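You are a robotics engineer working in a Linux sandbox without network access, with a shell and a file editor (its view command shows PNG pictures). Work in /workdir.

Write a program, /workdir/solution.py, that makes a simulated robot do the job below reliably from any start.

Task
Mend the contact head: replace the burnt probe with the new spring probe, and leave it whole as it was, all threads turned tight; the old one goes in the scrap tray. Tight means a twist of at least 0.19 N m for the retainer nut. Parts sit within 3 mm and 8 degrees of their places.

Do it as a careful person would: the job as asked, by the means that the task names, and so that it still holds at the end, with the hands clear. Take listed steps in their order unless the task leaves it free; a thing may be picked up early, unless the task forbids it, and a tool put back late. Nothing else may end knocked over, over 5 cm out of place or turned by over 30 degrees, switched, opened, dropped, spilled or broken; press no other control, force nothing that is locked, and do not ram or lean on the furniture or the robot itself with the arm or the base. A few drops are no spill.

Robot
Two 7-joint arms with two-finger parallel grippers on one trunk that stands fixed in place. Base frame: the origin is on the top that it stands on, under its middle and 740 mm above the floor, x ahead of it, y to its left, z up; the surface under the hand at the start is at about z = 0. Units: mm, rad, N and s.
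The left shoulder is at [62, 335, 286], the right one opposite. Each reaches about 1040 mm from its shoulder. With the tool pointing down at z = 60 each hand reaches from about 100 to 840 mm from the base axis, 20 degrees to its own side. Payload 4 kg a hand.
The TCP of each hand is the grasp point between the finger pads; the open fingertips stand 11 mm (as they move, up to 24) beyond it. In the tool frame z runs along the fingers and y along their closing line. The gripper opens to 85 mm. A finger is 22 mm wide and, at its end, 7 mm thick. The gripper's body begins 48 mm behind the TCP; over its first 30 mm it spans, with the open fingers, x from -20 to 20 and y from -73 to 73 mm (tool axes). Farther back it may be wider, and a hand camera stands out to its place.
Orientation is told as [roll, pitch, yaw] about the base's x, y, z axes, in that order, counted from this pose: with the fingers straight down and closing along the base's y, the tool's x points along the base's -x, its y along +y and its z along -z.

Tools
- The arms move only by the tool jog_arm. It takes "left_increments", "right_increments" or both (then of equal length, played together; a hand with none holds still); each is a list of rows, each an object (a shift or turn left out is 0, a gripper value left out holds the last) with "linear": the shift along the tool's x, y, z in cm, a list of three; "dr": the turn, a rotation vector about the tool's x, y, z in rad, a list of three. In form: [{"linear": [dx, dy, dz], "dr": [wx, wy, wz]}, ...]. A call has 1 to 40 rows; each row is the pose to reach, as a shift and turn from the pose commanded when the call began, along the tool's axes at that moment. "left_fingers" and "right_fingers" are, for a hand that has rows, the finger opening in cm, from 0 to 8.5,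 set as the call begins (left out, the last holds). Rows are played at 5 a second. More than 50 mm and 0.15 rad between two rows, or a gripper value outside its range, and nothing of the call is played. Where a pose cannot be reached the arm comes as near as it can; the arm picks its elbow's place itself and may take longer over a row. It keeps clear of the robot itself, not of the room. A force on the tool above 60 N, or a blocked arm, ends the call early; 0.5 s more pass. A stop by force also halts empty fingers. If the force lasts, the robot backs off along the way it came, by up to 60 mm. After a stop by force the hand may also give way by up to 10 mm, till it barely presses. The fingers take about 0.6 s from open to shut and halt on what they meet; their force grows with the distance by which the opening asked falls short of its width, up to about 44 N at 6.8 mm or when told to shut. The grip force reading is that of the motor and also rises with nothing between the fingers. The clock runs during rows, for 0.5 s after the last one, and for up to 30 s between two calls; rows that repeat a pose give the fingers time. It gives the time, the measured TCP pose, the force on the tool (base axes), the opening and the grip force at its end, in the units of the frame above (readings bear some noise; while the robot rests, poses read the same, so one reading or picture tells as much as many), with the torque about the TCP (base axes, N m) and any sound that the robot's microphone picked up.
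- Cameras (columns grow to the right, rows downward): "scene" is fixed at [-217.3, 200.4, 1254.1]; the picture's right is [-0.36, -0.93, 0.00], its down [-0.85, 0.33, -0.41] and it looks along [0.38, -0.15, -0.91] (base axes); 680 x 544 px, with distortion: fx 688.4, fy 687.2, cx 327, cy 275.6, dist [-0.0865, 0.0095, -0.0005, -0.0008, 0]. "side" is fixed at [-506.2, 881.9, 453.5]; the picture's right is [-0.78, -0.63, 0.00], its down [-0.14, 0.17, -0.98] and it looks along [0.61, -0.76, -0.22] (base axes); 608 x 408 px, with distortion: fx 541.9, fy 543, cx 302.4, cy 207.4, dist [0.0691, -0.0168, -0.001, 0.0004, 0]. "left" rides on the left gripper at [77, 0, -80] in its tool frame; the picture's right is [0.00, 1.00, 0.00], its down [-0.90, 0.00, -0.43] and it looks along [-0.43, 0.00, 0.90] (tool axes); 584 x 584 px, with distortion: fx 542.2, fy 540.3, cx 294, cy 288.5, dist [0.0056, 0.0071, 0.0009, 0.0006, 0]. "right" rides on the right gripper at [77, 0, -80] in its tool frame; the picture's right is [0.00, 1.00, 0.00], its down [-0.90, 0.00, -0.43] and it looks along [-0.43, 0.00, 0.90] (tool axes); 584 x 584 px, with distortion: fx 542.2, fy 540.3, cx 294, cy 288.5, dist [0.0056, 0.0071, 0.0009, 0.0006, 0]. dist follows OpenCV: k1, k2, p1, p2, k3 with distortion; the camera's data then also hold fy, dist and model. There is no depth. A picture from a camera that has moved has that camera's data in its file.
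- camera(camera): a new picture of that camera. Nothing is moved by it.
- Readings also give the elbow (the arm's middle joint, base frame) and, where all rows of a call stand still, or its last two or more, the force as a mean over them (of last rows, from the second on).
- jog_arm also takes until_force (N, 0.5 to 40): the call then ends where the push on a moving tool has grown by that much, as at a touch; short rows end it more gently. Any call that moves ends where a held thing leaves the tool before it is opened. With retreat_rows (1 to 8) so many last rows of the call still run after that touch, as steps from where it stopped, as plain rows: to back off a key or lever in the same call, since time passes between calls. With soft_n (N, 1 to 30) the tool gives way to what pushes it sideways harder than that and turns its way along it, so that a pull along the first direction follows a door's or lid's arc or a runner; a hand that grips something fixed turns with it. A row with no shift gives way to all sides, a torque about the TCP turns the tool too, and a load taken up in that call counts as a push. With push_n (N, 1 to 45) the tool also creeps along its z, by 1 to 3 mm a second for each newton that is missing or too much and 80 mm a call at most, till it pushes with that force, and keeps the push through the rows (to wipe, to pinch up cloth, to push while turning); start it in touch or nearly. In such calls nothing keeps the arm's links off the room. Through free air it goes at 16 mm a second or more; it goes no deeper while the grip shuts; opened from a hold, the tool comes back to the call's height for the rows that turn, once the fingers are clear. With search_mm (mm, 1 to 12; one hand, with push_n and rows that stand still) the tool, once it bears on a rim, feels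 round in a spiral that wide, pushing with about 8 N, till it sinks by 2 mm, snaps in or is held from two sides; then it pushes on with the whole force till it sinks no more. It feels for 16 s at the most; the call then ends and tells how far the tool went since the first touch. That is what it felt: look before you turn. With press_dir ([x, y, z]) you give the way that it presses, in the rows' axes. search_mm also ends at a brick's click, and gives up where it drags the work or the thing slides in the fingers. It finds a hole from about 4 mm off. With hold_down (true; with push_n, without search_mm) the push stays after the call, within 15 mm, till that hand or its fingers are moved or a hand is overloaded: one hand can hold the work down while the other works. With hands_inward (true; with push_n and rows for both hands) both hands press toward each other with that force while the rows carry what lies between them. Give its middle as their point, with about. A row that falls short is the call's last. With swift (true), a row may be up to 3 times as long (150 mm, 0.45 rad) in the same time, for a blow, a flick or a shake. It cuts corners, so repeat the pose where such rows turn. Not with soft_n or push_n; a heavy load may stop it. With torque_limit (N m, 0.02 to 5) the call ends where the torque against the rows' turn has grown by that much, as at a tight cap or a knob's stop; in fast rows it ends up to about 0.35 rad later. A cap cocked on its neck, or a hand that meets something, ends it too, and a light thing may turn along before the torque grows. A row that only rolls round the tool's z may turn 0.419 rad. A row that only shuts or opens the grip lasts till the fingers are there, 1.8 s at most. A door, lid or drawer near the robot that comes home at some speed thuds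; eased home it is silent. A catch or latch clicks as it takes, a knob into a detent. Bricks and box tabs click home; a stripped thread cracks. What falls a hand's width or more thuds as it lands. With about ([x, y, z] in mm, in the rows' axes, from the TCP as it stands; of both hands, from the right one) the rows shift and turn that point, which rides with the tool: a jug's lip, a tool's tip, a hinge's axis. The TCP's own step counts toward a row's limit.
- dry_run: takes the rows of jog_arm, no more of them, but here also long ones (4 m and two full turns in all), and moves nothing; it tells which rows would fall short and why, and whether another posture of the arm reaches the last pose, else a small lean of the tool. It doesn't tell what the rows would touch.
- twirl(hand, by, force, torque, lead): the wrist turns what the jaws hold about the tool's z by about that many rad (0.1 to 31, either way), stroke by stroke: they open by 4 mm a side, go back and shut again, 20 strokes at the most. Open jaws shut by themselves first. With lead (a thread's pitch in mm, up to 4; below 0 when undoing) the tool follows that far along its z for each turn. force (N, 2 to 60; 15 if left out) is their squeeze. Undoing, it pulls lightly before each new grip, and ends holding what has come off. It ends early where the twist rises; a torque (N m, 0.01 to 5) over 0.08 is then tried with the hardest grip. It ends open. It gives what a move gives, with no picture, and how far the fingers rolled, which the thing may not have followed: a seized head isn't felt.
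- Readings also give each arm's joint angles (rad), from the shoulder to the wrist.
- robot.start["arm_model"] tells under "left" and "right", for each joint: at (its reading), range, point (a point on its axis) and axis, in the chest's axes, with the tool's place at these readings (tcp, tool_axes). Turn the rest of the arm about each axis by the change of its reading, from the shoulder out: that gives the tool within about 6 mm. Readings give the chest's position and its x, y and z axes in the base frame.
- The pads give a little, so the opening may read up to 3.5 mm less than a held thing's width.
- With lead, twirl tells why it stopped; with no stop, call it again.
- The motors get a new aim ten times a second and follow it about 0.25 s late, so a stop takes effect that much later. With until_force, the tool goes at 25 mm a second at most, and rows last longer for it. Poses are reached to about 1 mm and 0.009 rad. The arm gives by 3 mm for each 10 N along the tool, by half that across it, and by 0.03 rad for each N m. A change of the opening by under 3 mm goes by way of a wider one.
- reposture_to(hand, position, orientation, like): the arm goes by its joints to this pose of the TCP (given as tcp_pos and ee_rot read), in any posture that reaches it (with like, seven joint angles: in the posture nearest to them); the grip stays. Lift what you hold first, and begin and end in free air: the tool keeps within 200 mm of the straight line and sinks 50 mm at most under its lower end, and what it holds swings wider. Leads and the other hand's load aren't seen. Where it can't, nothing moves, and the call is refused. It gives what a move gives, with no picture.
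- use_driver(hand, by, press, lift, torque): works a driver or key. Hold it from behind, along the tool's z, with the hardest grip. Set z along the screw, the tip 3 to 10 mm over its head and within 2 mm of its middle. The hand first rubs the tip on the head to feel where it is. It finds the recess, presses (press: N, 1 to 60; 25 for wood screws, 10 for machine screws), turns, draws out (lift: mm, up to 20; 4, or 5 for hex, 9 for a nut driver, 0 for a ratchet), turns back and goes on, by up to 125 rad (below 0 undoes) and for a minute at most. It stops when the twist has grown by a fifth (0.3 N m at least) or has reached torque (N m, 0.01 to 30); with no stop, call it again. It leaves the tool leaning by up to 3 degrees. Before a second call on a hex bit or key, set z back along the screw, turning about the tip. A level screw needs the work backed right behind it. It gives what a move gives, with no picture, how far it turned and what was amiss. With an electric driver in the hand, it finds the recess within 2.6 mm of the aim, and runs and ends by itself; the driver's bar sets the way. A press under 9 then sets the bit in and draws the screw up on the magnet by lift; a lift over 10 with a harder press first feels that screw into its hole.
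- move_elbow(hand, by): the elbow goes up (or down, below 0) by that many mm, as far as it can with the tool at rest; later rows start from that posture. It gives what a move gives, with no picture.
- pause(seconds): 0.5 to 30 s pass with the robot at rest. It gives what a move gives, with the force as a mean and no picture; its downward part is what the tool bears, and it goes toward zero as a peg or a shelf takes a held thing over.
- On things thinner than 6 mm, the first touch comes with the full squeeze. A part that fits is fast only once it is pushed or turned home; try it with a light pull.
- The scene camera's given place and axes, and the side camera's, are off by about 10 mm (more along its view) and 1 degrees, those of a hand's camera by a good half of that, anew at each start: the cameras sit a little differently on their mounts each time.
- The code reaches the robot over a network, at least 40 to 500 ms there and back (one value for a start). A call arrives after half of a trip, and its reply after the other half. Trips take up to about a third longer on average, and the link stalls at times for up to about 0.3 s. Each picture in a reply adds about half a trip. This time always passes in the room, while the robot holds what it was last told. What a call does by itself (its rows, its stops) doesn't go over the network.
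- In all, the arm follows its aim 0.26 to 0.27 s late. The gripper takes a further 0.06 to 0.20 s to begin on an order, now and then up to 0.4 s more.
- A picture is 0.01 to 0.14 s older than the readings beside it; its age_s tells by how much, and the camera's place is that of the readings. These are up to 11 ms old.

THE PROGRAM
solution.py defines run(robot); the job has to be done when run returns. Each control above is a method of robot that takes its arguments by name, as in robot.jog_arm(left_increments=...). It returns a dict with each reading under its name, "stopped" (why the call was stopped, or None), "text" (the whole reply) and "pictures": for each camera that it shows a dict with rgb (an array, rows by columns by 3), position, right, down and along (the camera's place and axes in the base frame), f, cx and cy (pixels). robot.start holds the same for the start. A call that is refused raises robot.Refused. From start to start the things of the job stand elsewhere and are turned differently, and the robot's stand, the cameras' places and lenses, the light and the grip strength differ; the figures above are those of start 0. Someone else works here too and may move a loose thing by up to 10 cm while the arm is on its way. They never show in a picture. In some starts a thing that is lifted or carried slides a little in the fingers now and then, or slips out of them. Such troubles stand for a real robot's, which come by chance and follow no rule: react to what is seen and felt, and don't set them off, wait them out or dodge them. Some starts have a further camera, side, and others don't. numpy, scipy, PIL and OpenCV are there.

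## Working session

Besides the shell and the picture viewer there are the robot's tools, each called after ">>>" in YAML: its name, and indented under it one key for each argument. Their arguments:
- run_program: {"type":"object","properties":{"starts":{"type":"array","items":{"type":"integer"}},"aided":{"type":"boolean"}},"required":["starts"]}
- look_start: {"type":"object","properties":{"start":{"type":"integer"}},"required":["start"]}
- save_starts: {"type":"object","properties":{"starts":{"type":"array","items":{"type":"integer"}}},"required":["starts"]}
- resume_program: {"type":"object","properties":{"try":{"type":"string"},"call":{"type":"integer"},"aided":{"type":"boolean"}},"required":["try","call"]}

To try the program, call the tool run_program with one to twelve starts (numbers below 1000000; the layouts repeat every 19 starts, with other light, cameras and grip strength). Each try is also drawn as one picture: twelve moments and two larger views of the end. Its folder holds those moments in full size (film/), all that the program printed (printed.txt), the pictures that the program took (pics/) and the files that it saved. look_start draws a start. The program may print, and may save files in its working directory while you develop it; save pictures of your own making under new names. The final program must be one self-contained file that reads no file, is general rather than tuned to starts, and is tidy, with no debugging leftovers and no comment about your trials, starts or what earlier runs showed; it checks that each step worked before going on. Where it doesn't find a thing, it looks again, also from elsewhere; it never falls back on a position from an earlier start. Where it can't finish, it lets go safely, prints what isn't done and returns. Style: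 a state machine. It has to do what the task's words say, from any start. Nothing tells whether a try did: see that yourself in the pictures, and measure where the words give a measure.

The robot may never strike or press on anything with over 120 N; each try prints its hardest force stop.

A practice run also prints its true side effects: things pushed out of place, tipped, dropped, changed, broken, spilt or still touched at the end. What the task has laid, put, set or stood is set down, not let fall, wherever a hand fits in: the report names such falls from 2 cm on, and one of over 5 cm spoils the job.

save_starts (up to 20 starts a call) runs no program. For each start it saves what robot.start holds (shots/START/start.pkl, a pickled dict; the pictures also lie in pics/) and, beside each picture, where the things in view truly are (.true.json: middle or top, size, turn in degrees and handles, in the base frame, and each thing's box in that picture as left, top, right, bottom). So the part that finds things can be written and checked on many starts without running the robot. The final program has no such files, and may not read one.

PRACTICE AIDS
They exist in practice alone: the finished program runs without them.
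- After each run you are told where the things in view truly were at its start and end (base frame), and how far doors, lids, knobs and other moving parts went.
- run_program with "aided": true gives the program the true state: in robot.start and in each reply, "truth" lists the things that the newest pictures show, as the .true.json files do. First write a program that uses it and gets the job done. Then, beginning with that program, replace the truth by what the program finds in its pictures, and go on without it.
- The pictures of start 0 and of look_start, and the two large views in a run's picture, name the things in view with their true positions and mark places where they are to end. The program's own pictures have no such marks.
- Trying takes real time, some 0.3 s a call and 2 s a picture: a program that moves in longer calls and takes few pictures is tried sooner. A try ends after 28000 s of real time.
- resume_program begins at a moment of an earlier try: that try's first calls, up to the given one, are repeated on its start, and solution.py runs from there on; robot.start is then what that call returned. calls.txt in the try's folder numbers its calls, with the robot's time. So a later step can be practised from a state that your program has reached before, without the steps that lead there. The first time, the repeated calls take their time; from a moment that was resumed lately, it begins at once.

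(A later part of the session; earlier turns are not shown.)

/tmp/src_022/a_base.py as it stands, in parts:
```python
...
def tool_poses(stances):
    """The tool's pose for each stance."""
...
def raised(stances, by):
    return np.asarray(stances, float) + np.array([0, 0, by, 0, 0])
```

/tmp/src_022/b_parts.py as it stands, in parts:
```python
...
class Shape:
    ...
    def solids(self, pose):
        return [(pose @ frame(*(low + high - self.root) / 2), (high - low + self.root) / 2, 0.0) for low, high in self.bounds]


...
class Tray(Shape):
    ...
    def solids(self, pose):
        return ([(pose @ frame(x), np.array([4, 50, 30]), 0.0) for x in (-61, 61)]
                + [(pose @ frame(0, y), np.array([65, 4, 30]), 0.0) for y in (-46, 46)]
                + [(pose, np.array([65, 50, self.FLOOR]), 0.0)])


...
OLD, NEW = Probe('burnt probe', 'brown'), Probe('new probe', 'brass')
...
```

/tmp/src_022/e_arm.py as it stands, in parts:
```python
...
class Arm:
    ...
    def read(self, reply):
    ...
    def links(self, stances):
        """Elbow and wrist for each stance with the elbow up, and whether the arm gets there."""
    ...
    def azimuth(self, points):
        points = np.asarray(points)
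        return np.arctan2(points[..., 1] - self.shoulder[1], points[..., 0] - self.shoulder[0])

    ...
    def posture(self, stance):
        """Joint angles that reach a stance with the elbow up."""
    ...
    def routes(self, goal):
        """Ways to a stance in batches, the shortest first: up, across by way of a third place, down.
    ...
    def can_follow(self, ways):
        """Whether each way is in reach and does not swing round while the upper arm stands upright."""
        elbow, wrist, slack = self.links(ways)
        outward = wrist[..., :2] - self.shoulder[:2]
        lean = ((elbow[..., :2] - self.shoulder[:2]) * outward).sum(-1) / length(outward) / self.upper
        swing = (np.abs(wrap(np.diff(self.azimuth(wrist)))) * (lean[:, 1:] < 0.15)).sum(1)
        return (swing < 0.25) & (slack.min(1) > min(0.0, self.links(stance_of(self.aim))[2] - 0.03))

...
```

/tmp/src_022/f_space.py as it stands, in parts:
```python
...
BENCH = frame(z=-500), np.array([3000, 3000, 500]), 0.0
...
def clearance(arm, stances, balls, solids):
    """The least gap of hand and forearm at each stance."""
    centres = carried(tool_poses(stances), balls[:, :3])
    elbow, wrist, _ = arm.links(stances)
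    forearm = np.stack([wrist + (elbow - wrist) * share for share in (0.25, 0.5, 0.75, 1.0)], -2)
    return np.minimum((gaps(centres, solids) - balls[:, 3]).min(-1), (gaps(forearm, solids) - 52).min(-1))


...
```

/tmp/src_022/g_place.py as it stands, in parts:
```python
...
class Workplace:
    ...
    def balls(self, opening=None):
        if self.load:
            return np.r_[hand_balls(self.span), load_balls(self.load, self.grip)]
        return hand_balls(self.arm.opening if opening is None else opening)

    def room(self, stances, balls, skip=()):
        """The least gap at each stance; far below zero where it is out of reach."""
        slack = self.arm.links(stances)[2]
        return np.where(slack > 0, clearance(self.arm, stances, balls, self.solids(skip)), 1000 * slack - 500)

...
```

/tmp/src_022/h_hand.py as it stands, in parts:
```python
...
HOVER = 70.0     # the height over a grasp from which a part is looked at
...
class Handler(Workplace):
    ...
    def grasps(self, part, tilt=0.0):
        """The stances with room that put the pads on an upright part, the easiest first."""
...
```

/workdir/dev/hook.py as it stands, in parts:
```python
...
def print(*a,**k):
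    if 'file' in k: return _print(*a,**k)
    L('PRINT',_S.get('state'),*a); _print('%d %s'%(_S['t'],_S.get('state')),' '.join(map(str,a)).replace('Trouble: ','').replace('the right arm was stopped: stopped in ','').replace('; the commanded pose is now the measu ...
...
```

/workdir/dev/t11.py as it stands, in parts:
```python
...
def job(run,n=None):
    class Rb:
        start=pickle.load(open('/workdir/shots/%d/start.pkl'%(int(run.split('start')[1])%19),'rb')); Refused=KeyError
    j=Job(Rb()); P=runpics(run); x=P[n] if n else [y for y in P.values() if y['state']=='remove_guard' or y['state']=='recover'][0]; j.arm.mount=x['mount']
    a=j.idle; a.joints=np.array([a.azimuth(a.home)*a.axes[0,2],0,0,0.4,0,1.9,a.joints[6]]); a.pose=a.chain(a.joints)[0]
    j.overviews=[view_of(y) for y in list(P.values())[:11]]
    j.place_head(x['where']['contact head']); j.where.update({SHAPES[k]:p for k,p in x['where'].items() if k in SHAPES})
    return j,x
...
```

>>> run_program:
  starts: [121,122,123,124,125,126,127,128,129,130,131,132]

```text
start 121: the program ran to its end; ended at 927 s after 315 calls; force stops 0; side effects: none; picture: runs/022_start121/film.png
truly, at the start (base frame, mm): spring probe middle [240.0, 132.0, 55.0], turned -90.0 degrees; spring probe middle [240.0, 106.0, 55.0], turned -90.0 degrees; spring probe middle [310.0, 0.0, 23.0], turned -88.0 degrees; spring probe middle [240.0, 28.0, 55.0], turned -90.0 degrees; probe retainer middle [240.0, 80.0, 67.0], turned -90.0 degrees; retainer nut middle [240.0, 80.0, 83.0], turned -90.0 degrees; probe guard middle [240.0, 80.0, 71.0], turned -90.0 degrees; burnt probe middle [240.0, 54.0, 55.0], turned -90.0 degrees; scrap tray top [260.0, -170.0, 4.0], turned -90.0 degrees; leaflet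 middle [561.0, 195.0, 133.0], turned -89.0 degrees; scrap tray middle [260.0, -170.0, 15.0], turned -90.0 degrees; spares block middle [240.0, 290.0, 8.0], turned -90.0 degrees
truly, at the end (base frame, mm): spring probe middle [240.0, 132.0, 55.0], turned -90.0 degrees; spring probe middle [240.0, 106.0, 55.0], turned -90.0 degrees; spring probe middle [240.0, 54.0, 55.0], turned -41.0 degrees; spring probe middle [240.0, 28.0, 55.0], turned -90.0 degrees; probe retainer middle [240.0, 80.0, 67.0], turned -90.0 degrees; retainer nut middle [240.0, 80.0, 83.0], turned 102.0 degrees; probe guard middle [240.0, 80.0, 71.0], turned -90.0 degrees; burnt probe middle [259.0, -169.0, 27.0], turned -135.0 degrees; spares block middle [240.0, 290.0, 8.0], turned -90.0 degrees; leaflet middle [561.0, 195.0, 133.0], turned -89.0 degrees; scrap tray middle [260.0, -170.0, 15.0], turned -90.0 degrees
Trouble: the right arm was stopped: stopped in row 10 (right hand): the held thing left the tool; the commanded pose is now the measured one.
Trouble: the right arm was stopped: stopped in row 1 (right hand): the held thing left the tool; the commanded pose is now the measured one.

start 122: the program ran to its end; ended at 844 s after 279 calls; force stops 0; side effects: none; picture: runs/022_start122/film.png
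truly, at the start (base frame, mm): spring probe middle [240.0, 132.0, 55.0], turned -90.0 degrees; spring probe middle [240.0, 106.0, 55.0], turned -90.0 degrees; spring probe middle [59.0, 159.0, 23.0], turned -160.0 degrees; spring probe middle [240.0, 28.0, 55.0], turned -90.0 degrees; probe retainer middle [240.0, 80.0, 67.0], turned -90.0 degrees; retainer nut middle [240.0, 80.0, 83.0], turned -90.0 degrees; probe guard middle [240.0, 80.0, 71.0], turned -90.0 degrees; burnt probe middle [240.0, 54.0, 55.0], turned -90.0 degrees; scrap tray top [260.0, -170.0, 4.0], turned -90.0 degrees; leaflet middle [511.0, -33.0, 133.0], turned -79.0 degrees; spares block middle [240.0, 290.0, 8.0], turned -90.0 degrees; scrap tray middle [260.0, -170.0, 15.0], turned -90.0 degrees
truly, at the end (base frame, mm): spring probe middle [240.0, 132.0, 55.0], turned -90.0 degrees; spring probe middle [240.0, 106.0, 55.0], turned -90.0 degrees; spring probe middle [240.0, 54.0, 55.0], turned 169.0 degrees; spring probe middle [240.0, 28.0, 55.0], turned -90.0 degrees; probe retainer middle [240.0, 81.0, 67.0], turned -90.0 degrees; retainer nut middle [240.0, 80.0, 83.0], turned 110.0 degrees; probe guard middle [240.0, 80.0, 71.0], turned -90.0 degrees; burnt probe middle [261.0, -171.0, 27.0], turned -45.0 degrees; scrap tray top [260.0, -170.0, 4.0], turned -90.0 degrees; spares block middle [240.0, 290.0, 8.0], turned -90.0 degrees; leaflet middle [511.0, -33.0, 133.0], turned -79.0 degrees; scrap tray middle [260.0, -170.0, 15.0], turned -90.0 degrees

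start 123: the program ran to its end; ended at 963 s after 343 calls; force stops 0; side effects: none; picture: runs/022_start123/film.png
truly, at the start (base frame, mm): spring probe middle [418.0, -10.0, 55.0], turned 0.0 degrees; spring probe middle [444.0, -10.0, 55.0], turned 0.0 degrees; spring probe middle [219.0, -92.0, 23.0], turned 57.0 degrees; spring probe middle [522.0, -10.0, 55.0], turned 0.0 degrees; probe retainer middle [470.0, -10.0, 67.0], turned 0.0 degrees; retainer nut middle [470.0, -10.0, 83.0], turned 0.0 degrees; probe guard middle [470.0, -10.0, 71.0], turned 0.0 degrees; burnt probe middle [496.0, -10.0, 55.0], turned 0.0 degrees; scrap tray top [720.0, 10.0, 4.0], turned 0.0 degrees; leaflet middle [445.0, 209.0, 133.0], turned -1.0 degrees; spares block middle [260.0, -10.0, 8.0], turned 0.0 degrees
truly, at the end (base frame, mm): spring probe middle [418.0, -10.0, 55.0], turned 0.0 degrees; spring probe middle [444.0, -10.0, 55.0], turned 0.0 degrees; spring probe middle [496.0, -10.0, 55.0], turned 14.0 degrees; spring probe middle [522.0, -10.0, 55.0], turned 0.0 degrees; probe retainer middle [470.0, -10.0, 67.0], turned 0.0 degrees; retainer nut middle [470.0, -10.0, 83.0], turned 134.0 degrees; probe guard middle [470.0, -10.0, 71.0], turned 0.0 degrees; burnt probe middle [720.0, 10.0, 27.0], turned 30.0 degrees; scrap tray top [720.0, 10.0, 4.0], turned 0.0 degrees; leaflet middle [445.0, 209.0, 133.0], turned -1.0 degrees; scrap tray middle [720.0, 10.0, 15.0], turned 0.0 degrees; spares block middle [260.0, -10.0, 8.0], turned 0.0 degrees
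Trouble: there is no clear way for the hand.

start 124: the program ran to its end; ended at 884 s after 267 calls; force stops 0; side effects: none; picture: runs/022_start124/film.png
truly, at the start (base frame, mm): spring probe middle [290.0, 82.0, 55.0], turned -90.0 degrees; spring probe middle [230.0, 187.0, 23.0], turned -124.0 degrees; probe retainer middle [290.0, 30.0, 67.0], turned -90.0 degrees; retainer nut middle [290.0, 30.0, 83.0], turned -90.0 degrees; probe guard middle [290.0, 30.0, 71.0], turned -90.0 degrees; scrap tray top [310.0, -220.0, 4.0], turned -90.0 degrees; leaflet middle [597.0, 101.0, 133.0], turned -92.0 degrees; scrap tray middle [310.0, -220.0, 15.0], turned -90.0 degrees; spares block middle [290.0, 240.0, 8.0], turned -90.0 degrees
truly, at the end (base frame, mm): spring probe middle [290.0, 82.0, 55.0], turned -90.0 degrees; spring probe middle [290.0, 56.0, 55.0], turned -90.0 degrees; spring probe middle [290.0, 4.0, 55.0], turned -109.0 degrees; spring probe middle [290.0, -22.0, 55.0], turned -90.0 degrees; probe retainer middle [290.0, 30.0, 67.0], turned -90.0 degrees; retainer nut middle [290.0, 30.0, 83.0], turned 74.0 degrees; probe guard middle [290.0, 30.0, 71.0], turned -90.0 degrees; burnt probe middle [310.0, -221.0, 27.0], turned -75.0 degrees; scrap tray top [310.0, -220.0, 4.0], turned -90.0 degrees; spares block middle [290.0, 240.0, 8.0], turned -90.0 degrees; leaflet middle [597.0, 101.0, 133.0], turned -92.0 degrees; scrap tray middle [310.0, -220.0, 15.0], turned -90.0 degrees

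start 125: the program ran to its end; ended at 820 s after 255 calls; force stops 0; side effects: none; picture: runs/022_start125/film.png
truly, at the start (base frame, mm): spring probe middle [240.0, 32.0, 55.0], turned -90.0 degrees; spring probe middle [240.0, 6.0, 55.0], turned -90.0 degrees; spring probe middle [131.0, 234.0, 23.0], turned -112.0 degrees; spring probe middle [240.0, -72.0, 55.0], turned -90.0 degrees; probe retainer middle [240.0, -20.0, 67.0], turned -90.0 degrees; retainer nut middle [240.0, -20.0, 83.0], turned -90.0 degrees; probe guard middle [240.0, -20.0, 71.0], turned -90.0 degrees; burnt probe middle [240.0, -46.0, 55.0], turned -90.0 degrees; scrap tray top [260.0, -270.0, 4.0], turned -90.0 degrees; leaflet middle [488.0, -105.0, 133.0], turned -104.0 degrees; spares block middle [240.0, 190.0, 8.0], turned -90.0 degrees; scrap tray middle [260.0, -270.0, 15.0], turned -90.0 degrees
truly, at the end (base frame, mm): spring probe middle [240.0, 32.0, 55.0], turned -90.0 degrees; spring probe middle [240.0, 6.0, 55.0], turned -90.0 degrees; spring probe middle [240.0, -46.0, 55.0], turned -22.0 degrees; spring probe middle [240.0, -72.0, 55.0], turned -90.0 degrees; probe retainer middle [239.0, -19.0, 67.0], turned -90.0 degrees; retainer nut middle [240.0, -20.0, 83.0], turned 52.0 degrees; probe guard middle [240.0, -20.0, 71.0], turned -90.0 degrees; burnt probe middle [261.0, -271.0, 27.0], turned -165.0 degrees; scrap tray top [260.0, -270.0, 4.0], turned -90.0 degrees; spares block middle [240.0, 190.0, 8.0], turned -90.0 degrees; leaflet middle [488.0, -105.0, 133.0], turned -104.0 degrees; scrap tray middle [260.0, -270.0, 15.0], turned -90.0 degrees

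start 126: the program ran to its end; ended at 2240 s after 844 calls; force stops 0; side effects: none; picture: runs/022_start126/film.png
truly, at the start (base frame, mm): spring probe middle [290.0, 82.0, 55.0], turned -90.0 degrees; spring probe middle [290.0, 56.0, 55.0], turned -90.0 degrees; spring probe middle [213.0, 268.0, 23.0], turned 100.0 degrees; spring probe middle [290.0, -22.0, 55.0], turned -90.0 degrees; probe retainer middle [290.0, 30.0, 67.0], turned -90.0 degrees; retainer nut middle [290.0, 30.0, 83.0], turned -90.0 degrees; probe guard middle [290.0, 30.0, 71.0], turned -90.0 degrees; burnt probe middle [290.0, 4.0, 55.0], turned -90.0 degrees; scrap tray top [310.0, -220.0, 4.0], turned -90.0 degrees; leaflet middle [511.0, -78.0, 133.0], turned -98.0 degrees; spares block middle [290.0, 240.0, 8.0], turned -90.0 degrees; scrap tray middle [310.0, -220.0, 15.0], turned -90.0 degrees
truly, at the end (base frame, mm): spring probe middle [290.0, 82.0, 55.0], turned -90.0 degrees; spring probe middle [290.0, 56.0, 55.0], turned -90.0 degrees; spring probe middle [290.0, 5.0, 55.0], turned -100.0 degrees; spring probe middle [290.0, -22.0, 55.0], turned -90.0 degrees; probe retainer middle [290.0, 30.0, 67.0], turned -90.0 degrees; retainer nut middle [290.0, 30.0, 83.0], turned 75.0 degrees; probe guard middle [290.0, 30.0, 71.0], turned -90.0 degrees; burnt probe middle [312.0, -220.0, 27.0], turned -75.0 degrees; scrap tray top [310.0, -220.0, 4.0], turned -90.0 degrees; spares block middle [290.0, 240.0, 8.0], turned -90.0 degrees; leaflet middle [511.0, -78.0, 133.0], turned -98.0 degrees; scrap tray middle [310.0, -220.0, 15.0], turned -90.0 degrees
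Trouble: the right arm was stopped: stopped in row 9 (right hand): the held thing left the tool; the commanded pose is now the measured one.
Trouble: the fingers did not close on the retainer.
Trouble: the right arm was stopped: stopped in row 14 (right hand): the held thing left the tool; the commanded pose is now the measured one.
Trouble: the right arm was stopped: stopped in row 7 (right hand): the held thing left the tool; the commanded pose is now the measured one.

start 127: the program ran to its end; ended at 1131 s after 363 calls; force stops 0; side effects: none; picture: runs/022_start127/film.png
truly, at the start (base frame, mm): spring probe middle [190.0, 82.0, 55.0], turned -90.0 degrees; spring probe middle [190.0, 56.0, 55.0], turned -90.0 degrees; spring probe middle [286.0, 175.0, 23.0], turned -156.0 degrees; spring probe middle [190.0, -22.0, 55.0], turned -90.0 degrees; probe retainer middle [190.0, 30.0, 67.0], turned -90.0 degrees; retainer nut middle [190.0, 30.0, 83.0], turned -90.0 degrees; probe guard middle [190.0, 30.0, 71.0], turned -90.0 degrees; burnt probe middle [190.0, 4.0, 55.0], turned -90.0 degrees; scrap tray top [210.0, -220.0, 4.0], turned -90.0 degrees; leaflet middle [479.0, -21.0, 133.0], turned -89.0 degrees; scrap tray middle [210.0, -220.0, 15.0], turned -90.0 degrees; spares block middle [190.0, 240.0, 8.0], turned -90.0 degrees
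truly, at the end (base frame, mm): spring probe middle [190.0, 82.0, 55.0], turned -90.0 degrees; spring probe middle [190.0, 56.0, 55.0], turned -90.0 degrees; spring probe middle [190.0, 5.0, 55.0], turned -136.0 degrees; spring probe middle [190.0, -22.0, 55.0], turned -90.0 degrees; probe retainer middle [190.0, 30.0, 67.0], turned -90.0 degrees; retainer nut middle [190.0, 30.0, 83.0], turned 25.0 degrees; probe guard middle [190.0, 30.0, 71.0], turned -90.0 degrees; burnt probe middle [211.0, -221.0, 27.0], turned -135.0 degrees; scrap tray top [210.0, -220.0, 4.0], turned -90.0 degrees; spares block middle [190.0, 240.0, 8.0], turned -90.0 degrees; leaflet middle [479.0, -21.0, 133.0], turned -89.0 degrees; scrap tray middle [210.0, -220.0, 15.0], turned -90.0 degrees
Trouble: the right arm was stopped: stopped in row 12 (right hand): the held thing left the tool; the commanded pose is now the measured one.
Trouble: the nut has left the fingers.

start 128: the program ran to its end; ended at 902 s after 277 calls; force stops 0; side effects: none; picture: runs/022_start128/film.png
truly, at the start (base frame, mm): spring probe middle [290.0, 182.0, 55.0], turned -90.0 degrees; spring probe middle [197.0, 127.0, 23.0], turned -30.0 degrees; spring probe middle [290.0, 78.0, 55.0], turned -90.0 degrees; probe retainer middle [290.0, 130.0, 67.0], turned -90.0 degrees; retainer nut middle [290.0, 130.0, 83.0], turned -90.0 degrees; probe guard middle [290.0, 130.0, 71.0], turned -90.0 degrees; burnt probe middle [290.0, 104.0, 55.0], turned -90.0 degrees; scrap tray top [310.0, -120.0, 4.0], turned -90.0 degrees; leaflet middle [538.0, 230.0, 133.0], turned -76.0 degrees; scrap tray middle [310.0, -120.0, 15.0], turned -90.0 degrees; spares block middle [290.0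, 340.0, 8.0], turned -90.0 degrees
truly, at the end (base frame, mm): spring probe middle [290.0, 182.0, 55.0], turned -90.0 degrees; spring probe middle [290.0, 156.0, 55.0], turned -90.0 degrees; spring probe middle [290.0, 105.0, 55.0], turned -9.0 degrees; spring probe middle [290.0, 78.0, 55.0], turned -90.0 degrees; probe retainer middle [290.0, 131.0, 67.0], turned -90.0 degrees; retainer nut middle [290.0, 130.0, 83.0], turned 131.0 degrees; probe guard middle [290.0, 130.0, 71.0], turned -90.0 degrees; burnt probe middle [310.0, -120.0, 27.0], turned -135.0 degrees; scrap tray top [310.0, -120.0, 4.0], turned -90.0 degrees; leaflet middle [538.0, 230.0, 133.0], turned -76.0 degrees; spares block middle [290.0, 340.0, 8.0], turned -90.0 degrees; scrap tray middle [310.0, -120.0, 15.0], turned -90.0 degrees
Trouble: the fingers met something over the retainer.

start 129: the program ran to its end; ended at 894 s after 261 calls; force stops 0; side effects: none; picture: runs/022_start129/film.png
truly, at the start (base frame, mm): spring probe middle [418.0, -10.0, 55.0], turned 0.0 degrees; spring probe middle [444.0, -10.0, 55.0], turned 0.0 degrees; spring probe middle [388.0, -148.0, 23.0], turned -3.0 degrees; spring probe middle [522.0, -10.0, 55.0], turned 0.0 degrees; probe retainer middle [470.0, -10.0, 67.0], turned 0.0 degrees; retainer nut middle [470.0, -10.0, 83.0], turned 0.0 degrees; probe guard middle [470.0, -10.0, 71.0], turned 0.0 degrees; burnt probe middle [496.0, -10.0, 55.0], turned 0.0 degrees; scrap tray top [720.0, 10.0, 4.0], turned 0.0 degrees; leaflet middle [401.0, 166.0, 133.0], turned -4.0 degrees; spares block middle [260.0, -10.0, 8.0], turned 0.0 degrees
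truly, at the end (base frame, mm): spring probe middle [418.0, -10.0, 55.0], turned 0.0 degrees; spring probe middle [444.0, -10.0, 55.0], turned 0.0 degrees; spring probe middle [496.0, -11.0, 55.0], turned -26.0 degrees; spring probe middle [522.0, -10.0, 55.0], turned 0.0 degrees; probe retainer middle [470.0, -10.0, 67.0], turned 0.0 degrees; retainer nut middle [470.0, -10.0, 83.0], turned -129.0 degrees; probe guard middle [470.0, -10.0, 71.0], turned 0.0 degrees; burnt probe middle [720.0, 10.0, 27.0], turned 30.0 degrees; scrap tray top [720.0, 10.0, 4.0], turned 0.0 degrees; leaflet middle [401.0, 166.0, 133.0], turned -4.0 degrees; spares block middle [260.0, -10.0, 8.0], turned 0.0 degrees; scrap tray middle [720.0, 10.0, 15.0], turned 0.0 degrees

start 130: the program ran to its end; ended at 842 s after 254 calls; force stops 0; side effects: none; picture: runs/022_start130/film.png
truly, at the start (base frame, mm): spring probe middle [240.0, 132.0, 55.0], turned -90.0 degrees; spring probe middle [240.0, 106.0, 55.0], turned -90.0 degrees; spring probe middle [367.0, 124.0, 23.0], turned 146.0 degrees; spring probe middle [240.0, 28.0, 55.0], turned -90.0 degrees; probe retainer middle [240.0, 80.0, 67.0], turned -90.0 degrees; retainer nut middle [240.0, 80.0, 83.0], turned -90.0 degrees; probe guard middle [240.0, 80.0, 71.0], turned -90.0 degrees; burnt probe middle [240.0, 54.0, 55.0], turned -90.0 degrees; scrap tray top [260.0, -170.0, 4.0], turned -90.0 degrees; leaflet middle [500.0, 2.0, 133.0], turned -92.0 degrees; scrap tray middle [260.0, -170.0, 15.0], turned -90.0 degrees; spares block middle [240.0, 290.0, 8.0], turned -90.0 degrees
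truly, at the end (base frame, mm): spring probe middle [240.0, 132.0, 55.0], turned -90.0 degrees; spring probe middle [240.0, 106.0, 55.0], turned -90.0 degrees; spring probe middle [240.0, 55.0, 55.0], turned 168.0 degrees; spring probe middle [240.0, 28.0, 55.0], turned -90.0 degrees; probe retainer middle [240.0, 81.0, 67.0], turned -90.0 degrees; retainer nut middle [240.0, 80.0, 83.0], turned 63.0 degrees; probe guard middle [240.0, 80.0, 71.0], turned -90.0 degrees; burnt probe middle [260.0, -170.0, 27.0], turned -45.0 degrees; spares block middle [240.0, 290.0, 8.0], turned -90.0 degrees; leaflet middle [500.0, 2.0, 133.0], turned -92.0 degrees; scrap tray middle [260.0, -170.0, 15.0], turned -90.0 degrees

start 131: the program ran to its end; ended at 821 s after 245 calls; force stops 0; side effects: none; picture: runs/022_start131/film.png
truly, at the start (base frame, mm): spring probe middle [369.0, 85.0, 23.0], turned 87.0 degrees; probe retainer middle [240.0, 80.0, 67.0], turned -90.0 degrees; retainer nut middle [240.0, 80.0, 83.0], turned -90.0 degrees; probe guard middle [240.0, 80.0, 71.0], turned -90.0 degrees; scrap tray top [260.0, -170.0, 4.0], turned -90.0 degrees; leaflet middle [536.0, 68.0, 133.0], turned -83.0 degrees; scrap tray middle [260.0, -170.0, 15.0], turned -90.0 degrees; spares block middle [240.0, 290.0, 8.0], turned -90.0 degrees
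truly, at the end (base frame, mm): spring probe middle [240.0, 132.0, 55.0], turned -90.0 degrees; spring probe middle [240.0, 106.0, 55.0], turned -90.0 degrees; spring probe middle [240.0, 54.0, 55.0], turned 115.0 degrees; spring probe middle [240.0, 28.0, 55.0], turned -90.0 degrees; probe retainer middle [240.0, 80.0, 67.0], turned -90.0 degrees; retainer nut middle [240.0, 80.0, 83.0], turned 19.0 degrees; probe guard middle [240.0, 80.0, 71.0], turned -90.0 degrees; scrap tray top [260.0, -170.0, 4.0], turned -90.0 degrees; spares block middle [240.0, 290.0, 8.0], turned -90.0 degrees; leaflet middle [536.0, 68.0, 133.0], turned -83.0 degrees; scrap tray middle [260.0, -170.0, 15.0], turned -90.0 degrees

start 132: the program ran to its end; ended at 832 s after 273 calls; force stops 0; side effects: none; picture: runs/022_start132/film.png
truly, at the start (base frame, mm): spring probe middle [418.0, -10.0, 55.0], turned 0.0 degrees; spring probe middle [444.0, -10.0, 55.0], turned 0.0 degrees; spring probe middle [410.0, -120.0, 23.0], turned 116.0 degrees; spring probe middle [522.0, -10.0, 55.0], turned 0.0 degrees; probe retainer middle [470.0, -10.0, 67.0], turned 0.0 degrees; retainer nut middle [470.0, -10.0, 83.0], turned 0.0 degrees; probe guard middle [470.0, -10.0, 71.0], turned 0.0 degrees; burnt probe middle [496.0, -10.0, 55.0], turned 0.0 degrees; scrap tray top [720.0, 10.0, 4.0], turned 0.0 degrees; leaflet middle [474.0, 211.0, 133.0], turned 11.0 degrees; spares block middle [260.0, -10.0, 8.0], turned 0.0 degrees; scrap tray middle [720.0, 10.0, 15.0], turned 0.0 degrees
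truly, at the end (base frame, mm): spring probe middle [418.0, -10.0, 55.0], turned 0.0 degrees; spring probe middle [444.0, -10.0, 55.0], turned 0.0 degrees; spring probe middle [496.0, -10.0, 55.0], turned 81.0 degrees; spring probe middle [522.0, -10.0, 55.0], turned 0.0 degrees; probe retainer middle [470.0, -10.0, 67.0], turned 0.0 degrees; retainer nut middle [470.0, -10.0, 83.0], turned 156.0 degrees; probe guard middle [470.0, -10.0, 71.0], turned 0.0 degrees; burnt probe middle [720.0, 10.0, 27.0], turned 8.0 degrees; scrap tray top [720.0, 10.0, 4.0], turned 0.0 degrees; leaflet middle [474.0, 211.0, 133.0], turned 11.0 degrees; spares block middle [260.0, -10.0, 8.0], turned 0.0 degrees; scrap tray middle [720.0, 10.0, 15.0], turned 0.0 degrees
```

View /workdir/runs/022_start131/film.png

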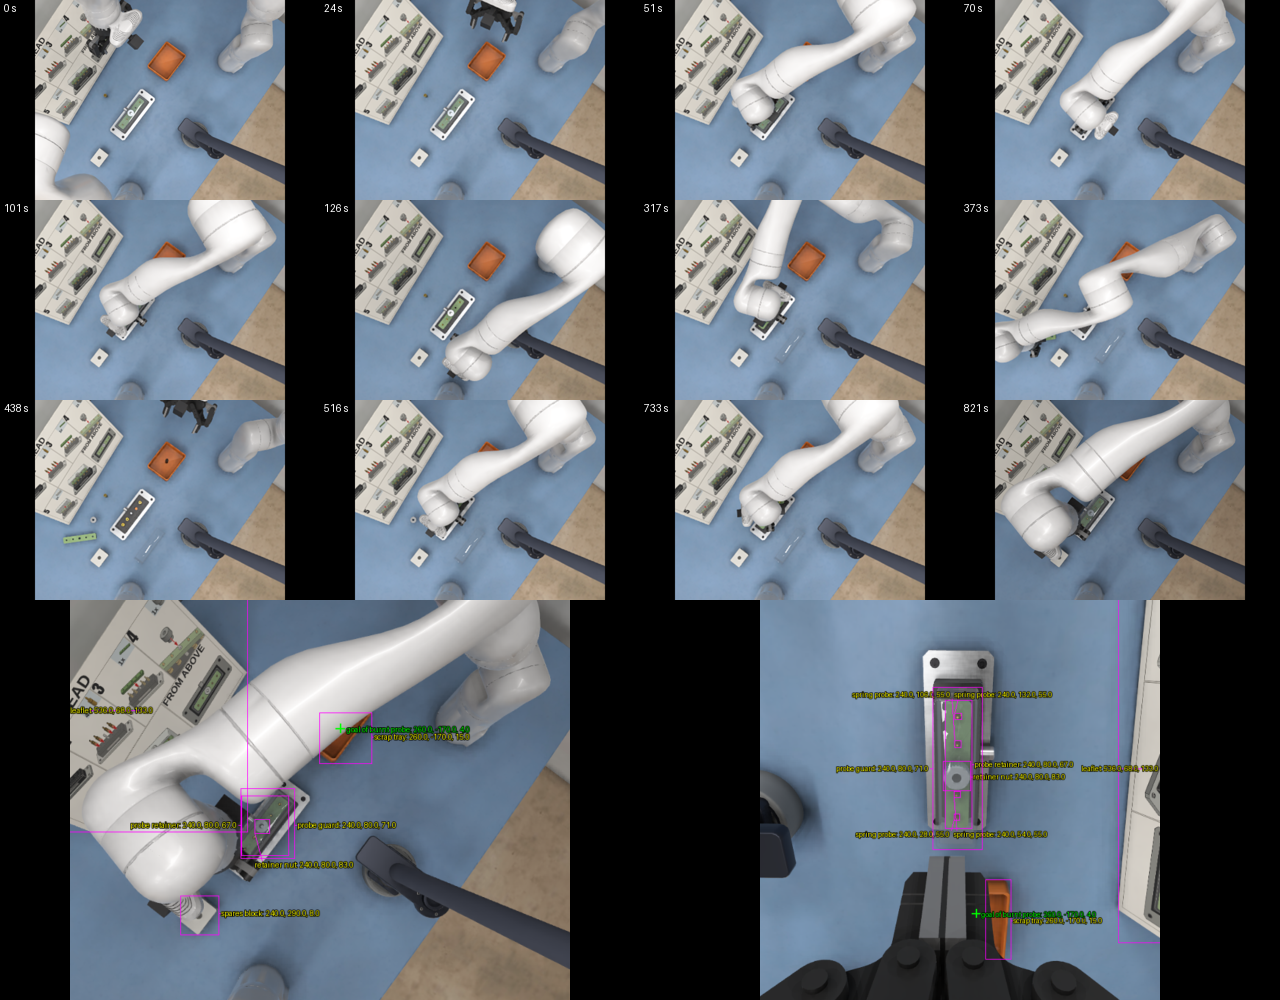

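```bash
cd /workdir; ls runs/022_start128 runs/022_start128/film runs/022_start128/pics | head -100; head -5 runs/022_start128/calls.txt
```

```text
runs/022_start128:
calls.txt
film
film.png
pics
printed.txt
solution.py

runs/022_start128/film:
00_0s.png
01_25s.png
02_52s.png
03_72s.png
04_104s.png
05_135s.png
06_280s.png
07_391s.png
08_465s.png
09_549s.png
10_774s.png
11_902s.png

runs/022_start128/pics:
000_left.json
000_left.png
000_right.json
000_right.png
000_scene.json
000_scene.png
000_side.json
000_side.png
009_right.json
009_right.png
014_right.json
014_right.png
018_right.json
018_right.png
023_right.json
023_right.png
028_right.json
028_right.png
032_right.json
032_right.png
036_right.json
036_right.png
039_right.json
039_right.png
044_right.json
044_right.png
048_right.json
048_right.png
052_right.json
052_right.png
075_right.json
075_right.png
104_right.json
104_right.png
128_right.json
128_right.png
132_right.json
132_right.png
136_right.json
136_right.png
159_right.json
159_right.png
162_right.json
162_right.png
166_right.json
166_right.png
193_right.json
193_right.png
197_right.json
197_right.png
208_right.json
208_right.png
212_right.json
212_right.png
216_right.json
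216_right.png
219_right.json
219_right.png
223_right.json
223_right.png
226_right.json
226_right.png
246_right.json
246_right.png
249_right.json
249_right.png
284_right.json
284_right.png
1 2.9 s jog_arm
2 7.8 s reposture_to
3 9.1 s jog_arm
4 16.9 s reposture_to
5 19.1 s jog_arm
```

```bash
cd /workdir; cat > dev/mont.py <<'E'
import sys, glob
from PIL import Image, ImageDraw
d=sys.argv[1]; ns=sys.argv[2].split(','); W=4; S=390
im=Image.new('RGB',(W*S,S*((len(ns)+W-1)//W)))
for i,n in enumerate(ns):
    p=Image.open(glob.glob('/workdir/runs/%s/pics/%03d_*.png'%(d,int(n)))[0]).convert('RGB').resize((S,S)); ImageDraw.Draw(p).text((4,4),n,fill='yellow'); im.paste(p,(i%W*S,i//W*S))
im.save('/workdir/v/m.png')
E
python3 dev/mont.py 022_start128 128,193,197,208,212,216,219,226; sed -n 185,232p runs/022_start128/calls.txt | tr '\n' ';'; echo; ls runs/022_start123/pics | grep png | tr '\n' ' '
```

```text
185 550.0 s pause;186 550.2 s camera;187 554.0 s jog_arm;188 555.2 s pause;189 555.4 s camera;190 559.1 s jog_arm;191 560.5 s move_elbow;192 561.7 s pause;193 562.0 s camera;194 574.1 s jog_arm;195 575.4 s pause;196 575.6 s camera;197 577.2 s jog_arm;198 578.5 s pause;199 582.6 s jog_arm;200 583.9 s pause;201 585.2 s jog_arm;202 586.5 s pause;203 588.5 s jog_arm;204 590.0 s jog_arm;205 595.0 s jog_arm;206 596.8 s jog_arm;207 598.0 s pause;208 603.0 s jog_arm;209 604.2 s pause;210 605.4 s jog_arm;211 606.6 s pause;212 608.8 s jog_arm;213 610.1 s pause;214 610.3 s camera;215 612.7 s jog_arm;216 613.9 s pause;217 614.1 s camera;218 615.8 s jog_arm;219 617.1 s pause;220 621.2 s jog_arm;221 622.5 s pause;222 623.8 s jog_arm;223 625.1 s pause;224 626.5 s jog_arm;225 627.7 s pause;226 629.8 s jog_arm;227 631.4 s jog_arm;228 634.5 s jog_arm;229 636.3 s jog_arm;230 637.5 s pause;231 639.8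 s jog_arm;232 641.0 s pause;
000_left.png 000_right.png 000_scene.png 000_side.png 008_right.png 012_right.png 016_right.png 020_right.png 023_right.png 027_right.png 032_right.png 037_right.png 040_right.png 044_right.png 071_right.png 111_right.png 139_right.png 142_right.png 145_right.png 167_right.png 170_right.png 176_right.png 180_right.png 184_right.png 188_right.png 191_right.png 221_right.png 224_right.png 227_right.png 232_right.png 236_right.png 239_right.png 266_right.png 269_right.png 297_right.png 301_right.png 342_right.png 
```

View /workdir/v/m.png

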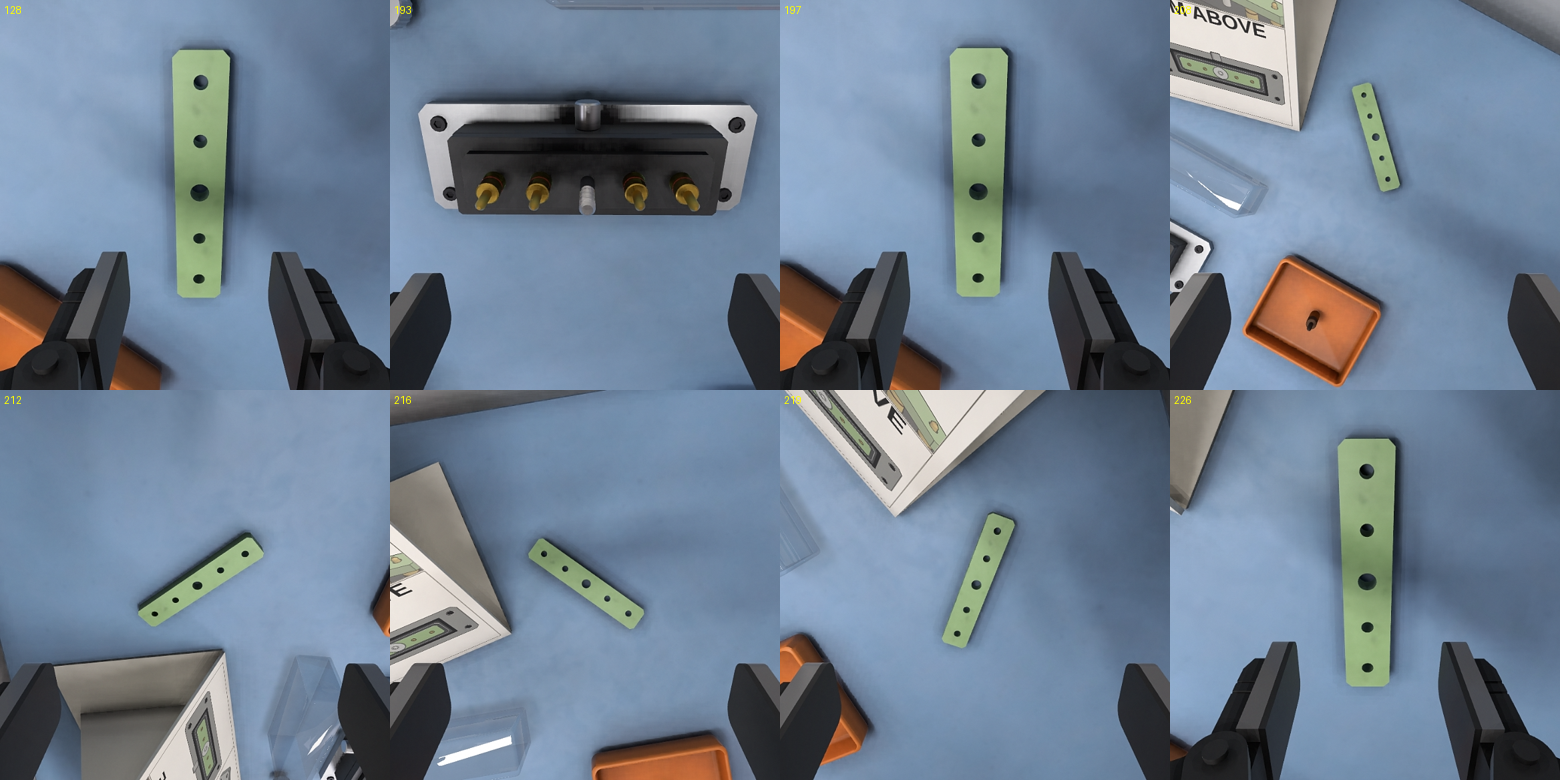

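```bash
cd /workdir; python3 dev/mont.py 022_start123 167,170,176,180,184,188,191,221; cat dev/t11.py; sed -n 160,225p runs/022_start123/calls.txt | tr '\n' ';'
```

```text
exec(open('/workdir/dev/lib.py').read())
np.set_printoptions(precision=2,suppress=True,linewidth=200)
import pickle,time
def job(run,n=None):
    class Rb:
        start=pickle.load(open('/workdir/shots/%d/start.pkl'%(int(run.split('start')[1])%19),'rb')); Refused=KeyError
    j=Job(Rb()); P=runpics(run); x=P[n] if n else [y for y in P.values() if y['state']=='remove_guard' or y['state']=='recover'][0]; j.arm.mount=x['mount']
    a=j.idle; a.joints=np.array([a.azimuth(a.home)*a.axes[0,2],0,0,0.4,0,1.9,a.joints[6]]); a.pose=a.chain(a.joints)[0]
    j.overviews=[view_of(y) for y in list(P.values())[:11]]
    j.place_head(x['where']['contact head']); j.where.update({SHAPES[k]:p for k,p in x['where'].items() if k in SHAPES})
    return j,x
if len(sys.argv)==1:
    j,x=job('015_start77',467); del j.where[RETAINER]
    S=j.sighting(RETAINER,[view_of(x)],[200,360,0],330); j.where[RETAINER]=S.at_rest()[1][0]
    j.travel_to_one=lambda st,o=None:(print('ways',len(st),st[0]),0)[1]; j.reach_down=lambda p,s:print('down',s); j.arm.line=lambda g,*a,**k:print('line',g); j.arm.lift=lambda *a,**k:0
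    t=time.time(); print(j.nudge(RETAINER),time.time()-t); print(len(j.best_pinches(RETAINER)[0]))
else:
  for run in sorted(glob.glob('/workdir/runs/'+sys.argv[1])):
    j,x=job(os.path.basename(run)); out=[]
    for part in (GUARD,NUT,RETAINER): j.mount(part)
    for part in (GUARD,NUT,RETAINER):
        st=j.grasps(part)[0]; j.arm.stance=st; j.arm.joints=j.arm.posture(st); j.load,j.span=part,part.width; j.grip=inverse(tool_poses(st))@j.where.pop(part); j.on_head.discard(part)
        pl=j.parking_places(np.eye(4)); p=pl[0]; s=j.holds_for(p); out.append('%s n%d slack %.2f'%(p[:2,3].round(),len(pl),j.arm.links(raised(s,HOVER))[2])); j.where[part]=p; j.load=None
    print(run[-2:],j.where[HEAD][:2,3].round(),np.round(j.ends),out,flush=True)
160 459.7 s pause;161 459.8 s camera;162 463.2 s jog_arm;163 464.2 s pause;164 464.3 s camera;165 482.6 s jog_arm;166 483.4 s jog_arm;167 484.5 s pause;168 485.7 s jog_arm;169 486.8 s pause;170 487.9 s jog_arm;171 489.0 s pause;172 490.2 s jog_arm;173 491.2 s pause;174 495.2 s jog_arm;175 496.3 s pause;176 497.5 s jog_arm;177 498.5 s pause;178 499.7 s jog_arm;179 500.8 s pause;180 502.7 s jog_arm;181 504.1 s jog_arm;182 508.4 s jog_arm;183 511.0 s jog_arm;184 513.5 s jog_arm;185 514.6 s pause;186 515.8 s jog_arm;187 516.8 s pause;188 518.8 s jog_arm;189 520.4 s jog_arm;190 522.9 s jog_arm;191 524.0 s pause;192 524.0 s camera;193 529.1 s jog_arm;194 530.2 s pause;195 530.2 s camera;196 533.5 s jog_arm;197 534.5 s pause;198 534.6 s camera;199 538.0 s jog_arm;200 539.2 s move_elbow;201 540.3 s pause;202 540.4 s camera;203 543.8 s jog_arm;204 545.1 s move_elbow;205 546.2 s pause;206 546.2 s camera;207 560.5 s jog_arm;208 561.6 s pause;209 561.6 s camera;210 563.1 s jog_arm;211 564.1 s pause;212 565.3 s jog_arm;213 566.3 s pause;214 570.3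 s jog_arm;215 571.4 s pause;216 572.6 s jog_arm;217 573.6 s pause;218 575.6 s jog_arm;219 577.0 s jog_arm;220 580.8 s jog_arm;221 582.3 s jog_arm;222 583.4 s pause;223 584.6 s jog_arm;224 585.6 s pause;225 586.8 s jog_arm;
```

View /workdir/v/m.png

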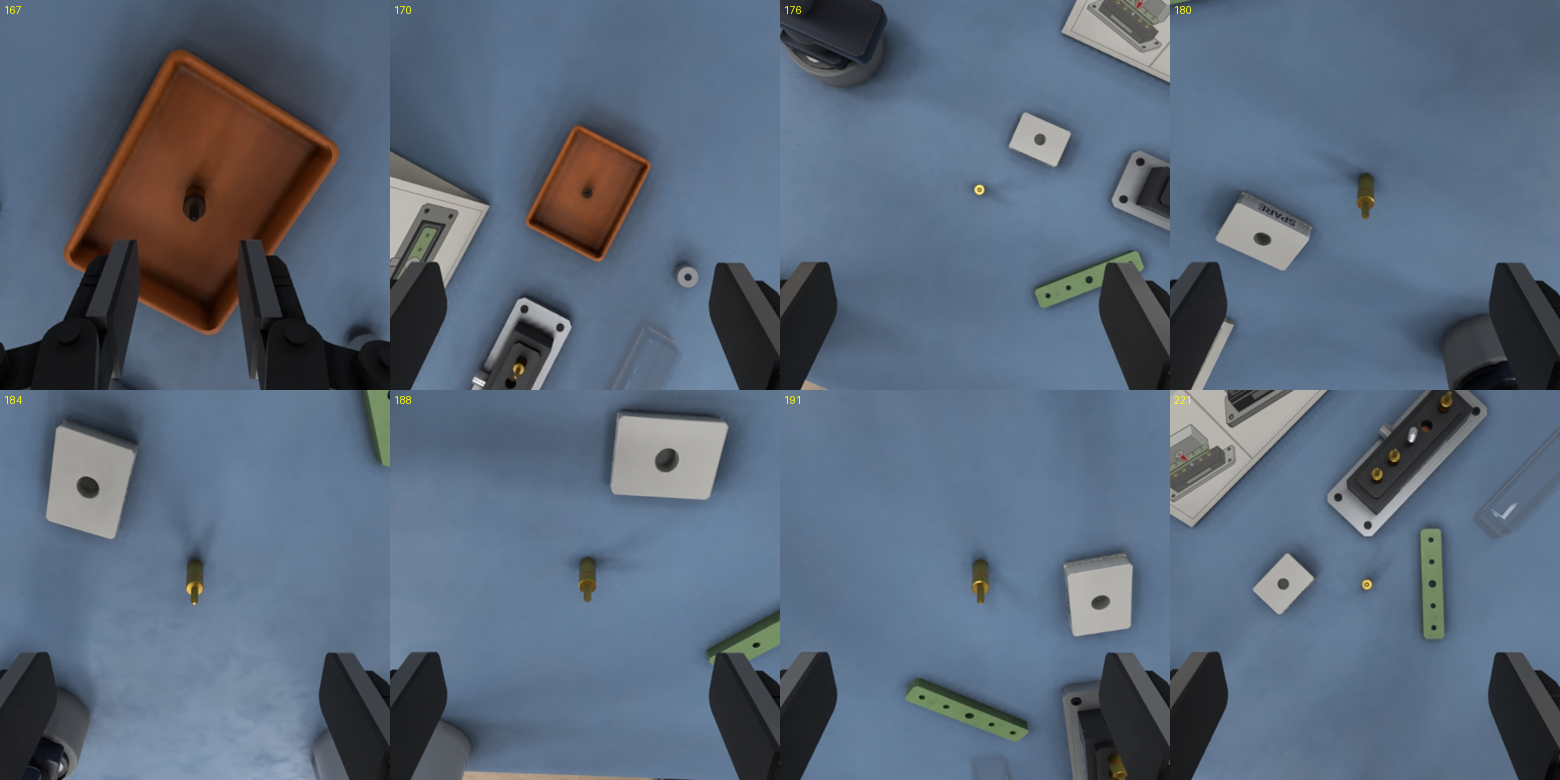

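```bash
cd /workdir; grep -n "NO WAY\|PRINT" runs/019_start104/log.txt runs/0*_start85/log.txt runs/0*_start66/log.txt 2>/dev/null | cut -c1-200; cat > dev/t15.py <<'E'
import sys; sys.argv=['x','none']
exec(open('/workdir/dev/t11.py').read())
j,x=job('019_start104')
print(j.where[NEW][:3,3], j.arm.shoulder)
j.arm.opening=85
st=np.array([720,10,330,j.arm.azimuth([720,10]),0.44]); j.arm.stance=st; j.arm.joints=j.arm.posture(st); j.arm.aim=tool_poses(st)
g=j.grasps(NEW); print(len(g)); print(g[:10]); print(j.arm.links(raised(g,HOVER))[2])
for goal in raised(g[[0,1,2,4,8]],HOVER):
    n=m=0
    for ways in j.arm.routes(goal):
        ok=j.arm.can_follow(ways); n+=ok.sum()
        if ok.any(): m+=(clearance(j.arm,ways[ok],j.balls(NEW.opening),j.solids()+[BENCH]).min(1)>4).sum()
    over=raised(goal,330-goal[2])
    print(goal,n,m,j.room(np.linspace(over,goal,12),j.balls(NEW.opening)))
E
python3 dev/t15.py
```

```text
runs/019_start104/log.txt:72: 314.0   NO WAY [ 686.36 -136.13   83.2     0.25    0.  ]
runs/019_start104/log.txt:73: 314.0   NO WAY [ 686.35 -154.13   83.2     0.25    0.  ]
runs/019_start104/log.txt:77: 318.9 PRINT remove_nut Trouble: dropped on purpose.
runs/019_start104/log.txt:131: 442.2   NO WAY [195.19 208.72 328.01   1.32   0.44]
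runs/019_start104/log.txt:148: 473.1   NO WAY [ -93.61 -181.91  315.37    2.36    0.  ]
runs/019_start104/log.txt:154: 485.2   NO WAY [-18.   206.19 328.01   1.71   0.44]
runs/019_start104/log.txt:155: 485.2   NO WAY [  2.76 212.51 328.01   2.21   0.44]
runs/019_start104/log.txt:178: 544.1 PRINT recover Trouble: the nut is not to be seen.
runs/019_start104/log.txt:239: 700.9   NO WAY [195.19 208.72 328.01   1.32   0.44]
runs/019_start104/log.txt:256: 735.4   NO WAY [ -93.61 -181.91  315.37    2.36    0.  ]
runs/019_start104/log.txt:262: 747.9   NO WAY [-18.   206.19 328.01   1.71   0.44]
runs/019_start104/log.txt:263: 747.9   NO WAY [  2.76 212.51 328.01   2.21   0.44]
runs/019_start104/log.txt:286: 808.0 PRINT recover Trouble: the nut is not to be seen.
runs/019_start104/log.txt:347: 969.9   NO WAY [195.19 208.72 328.01   1.32   0.44]
runs/019_start104/log.txt:363:1005.0   NO WAY [ -93.61 -181.91  315.37    2.36    0.  ]
runs/019_start104/log.txt:369:1017.8   NO WAY [-18.   206.19 328.01   1.71   0.44]
runs/019_start104/log.txt:370:1017.8   NO WAY [  2.76 212.51 328.01   2.21   0.44]
runs/019_start104/log.txt:393:1079.1 PRINT recover Trouble: the nut is not to be seen.
runs/019_start104/log.txt:397:1085.7 PRINT give_up Not done: remove nut, remove retainer, find burnt probe, scrap burnt probe, fit new probe, fit retainer, fit nut, tighten nut, fit guard, withdraw
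runs/018_start85/log.txt:73: 321.9   NO WAY [ 685.31 -136.7    83.4     0.25    0.  ]
runs/018_start85/log.txt:74: 321.9   NO WAY [ 685.27 -154.7    83.4     0.25    0.  ]
runs/018_start85/log.txt:119: 423.8 PRINT scrap_burnt_probe Trouble: dropped on purpose.
runs/018_start85/log.txt:249: 745.9 PRINT fit_new_probe Trouble: there is no clear way for the hand.
runs/018_start85/log.txt:341: 975.0 PRINT fit_retainer Trouble: dropped on purpose.
runs/018_start85/log.txt:416:1306.5 PRINT fit_guard Trouble: dropped on purpose.Traceback (most recent call last):
  File "/workdir/dev/t15.py", line 2, in <module>
    exec(open('/workdir/dev/t11.py').read())
    ~~~~^^^^^^^^^^^^^^^^^^^^^^^^^^^^^^^^^^^^
  File "<string>", line 1, in <module>
  File "<string>", line 7, in <module>
  File "/workdir/dev/mont.py", line 3, in <module>
    d=sys.argv[1]; ns=sys.argv[2].split(','); W=4; S=390
                      ~~~~~~~~^^^
IndexError: list index out of range
```

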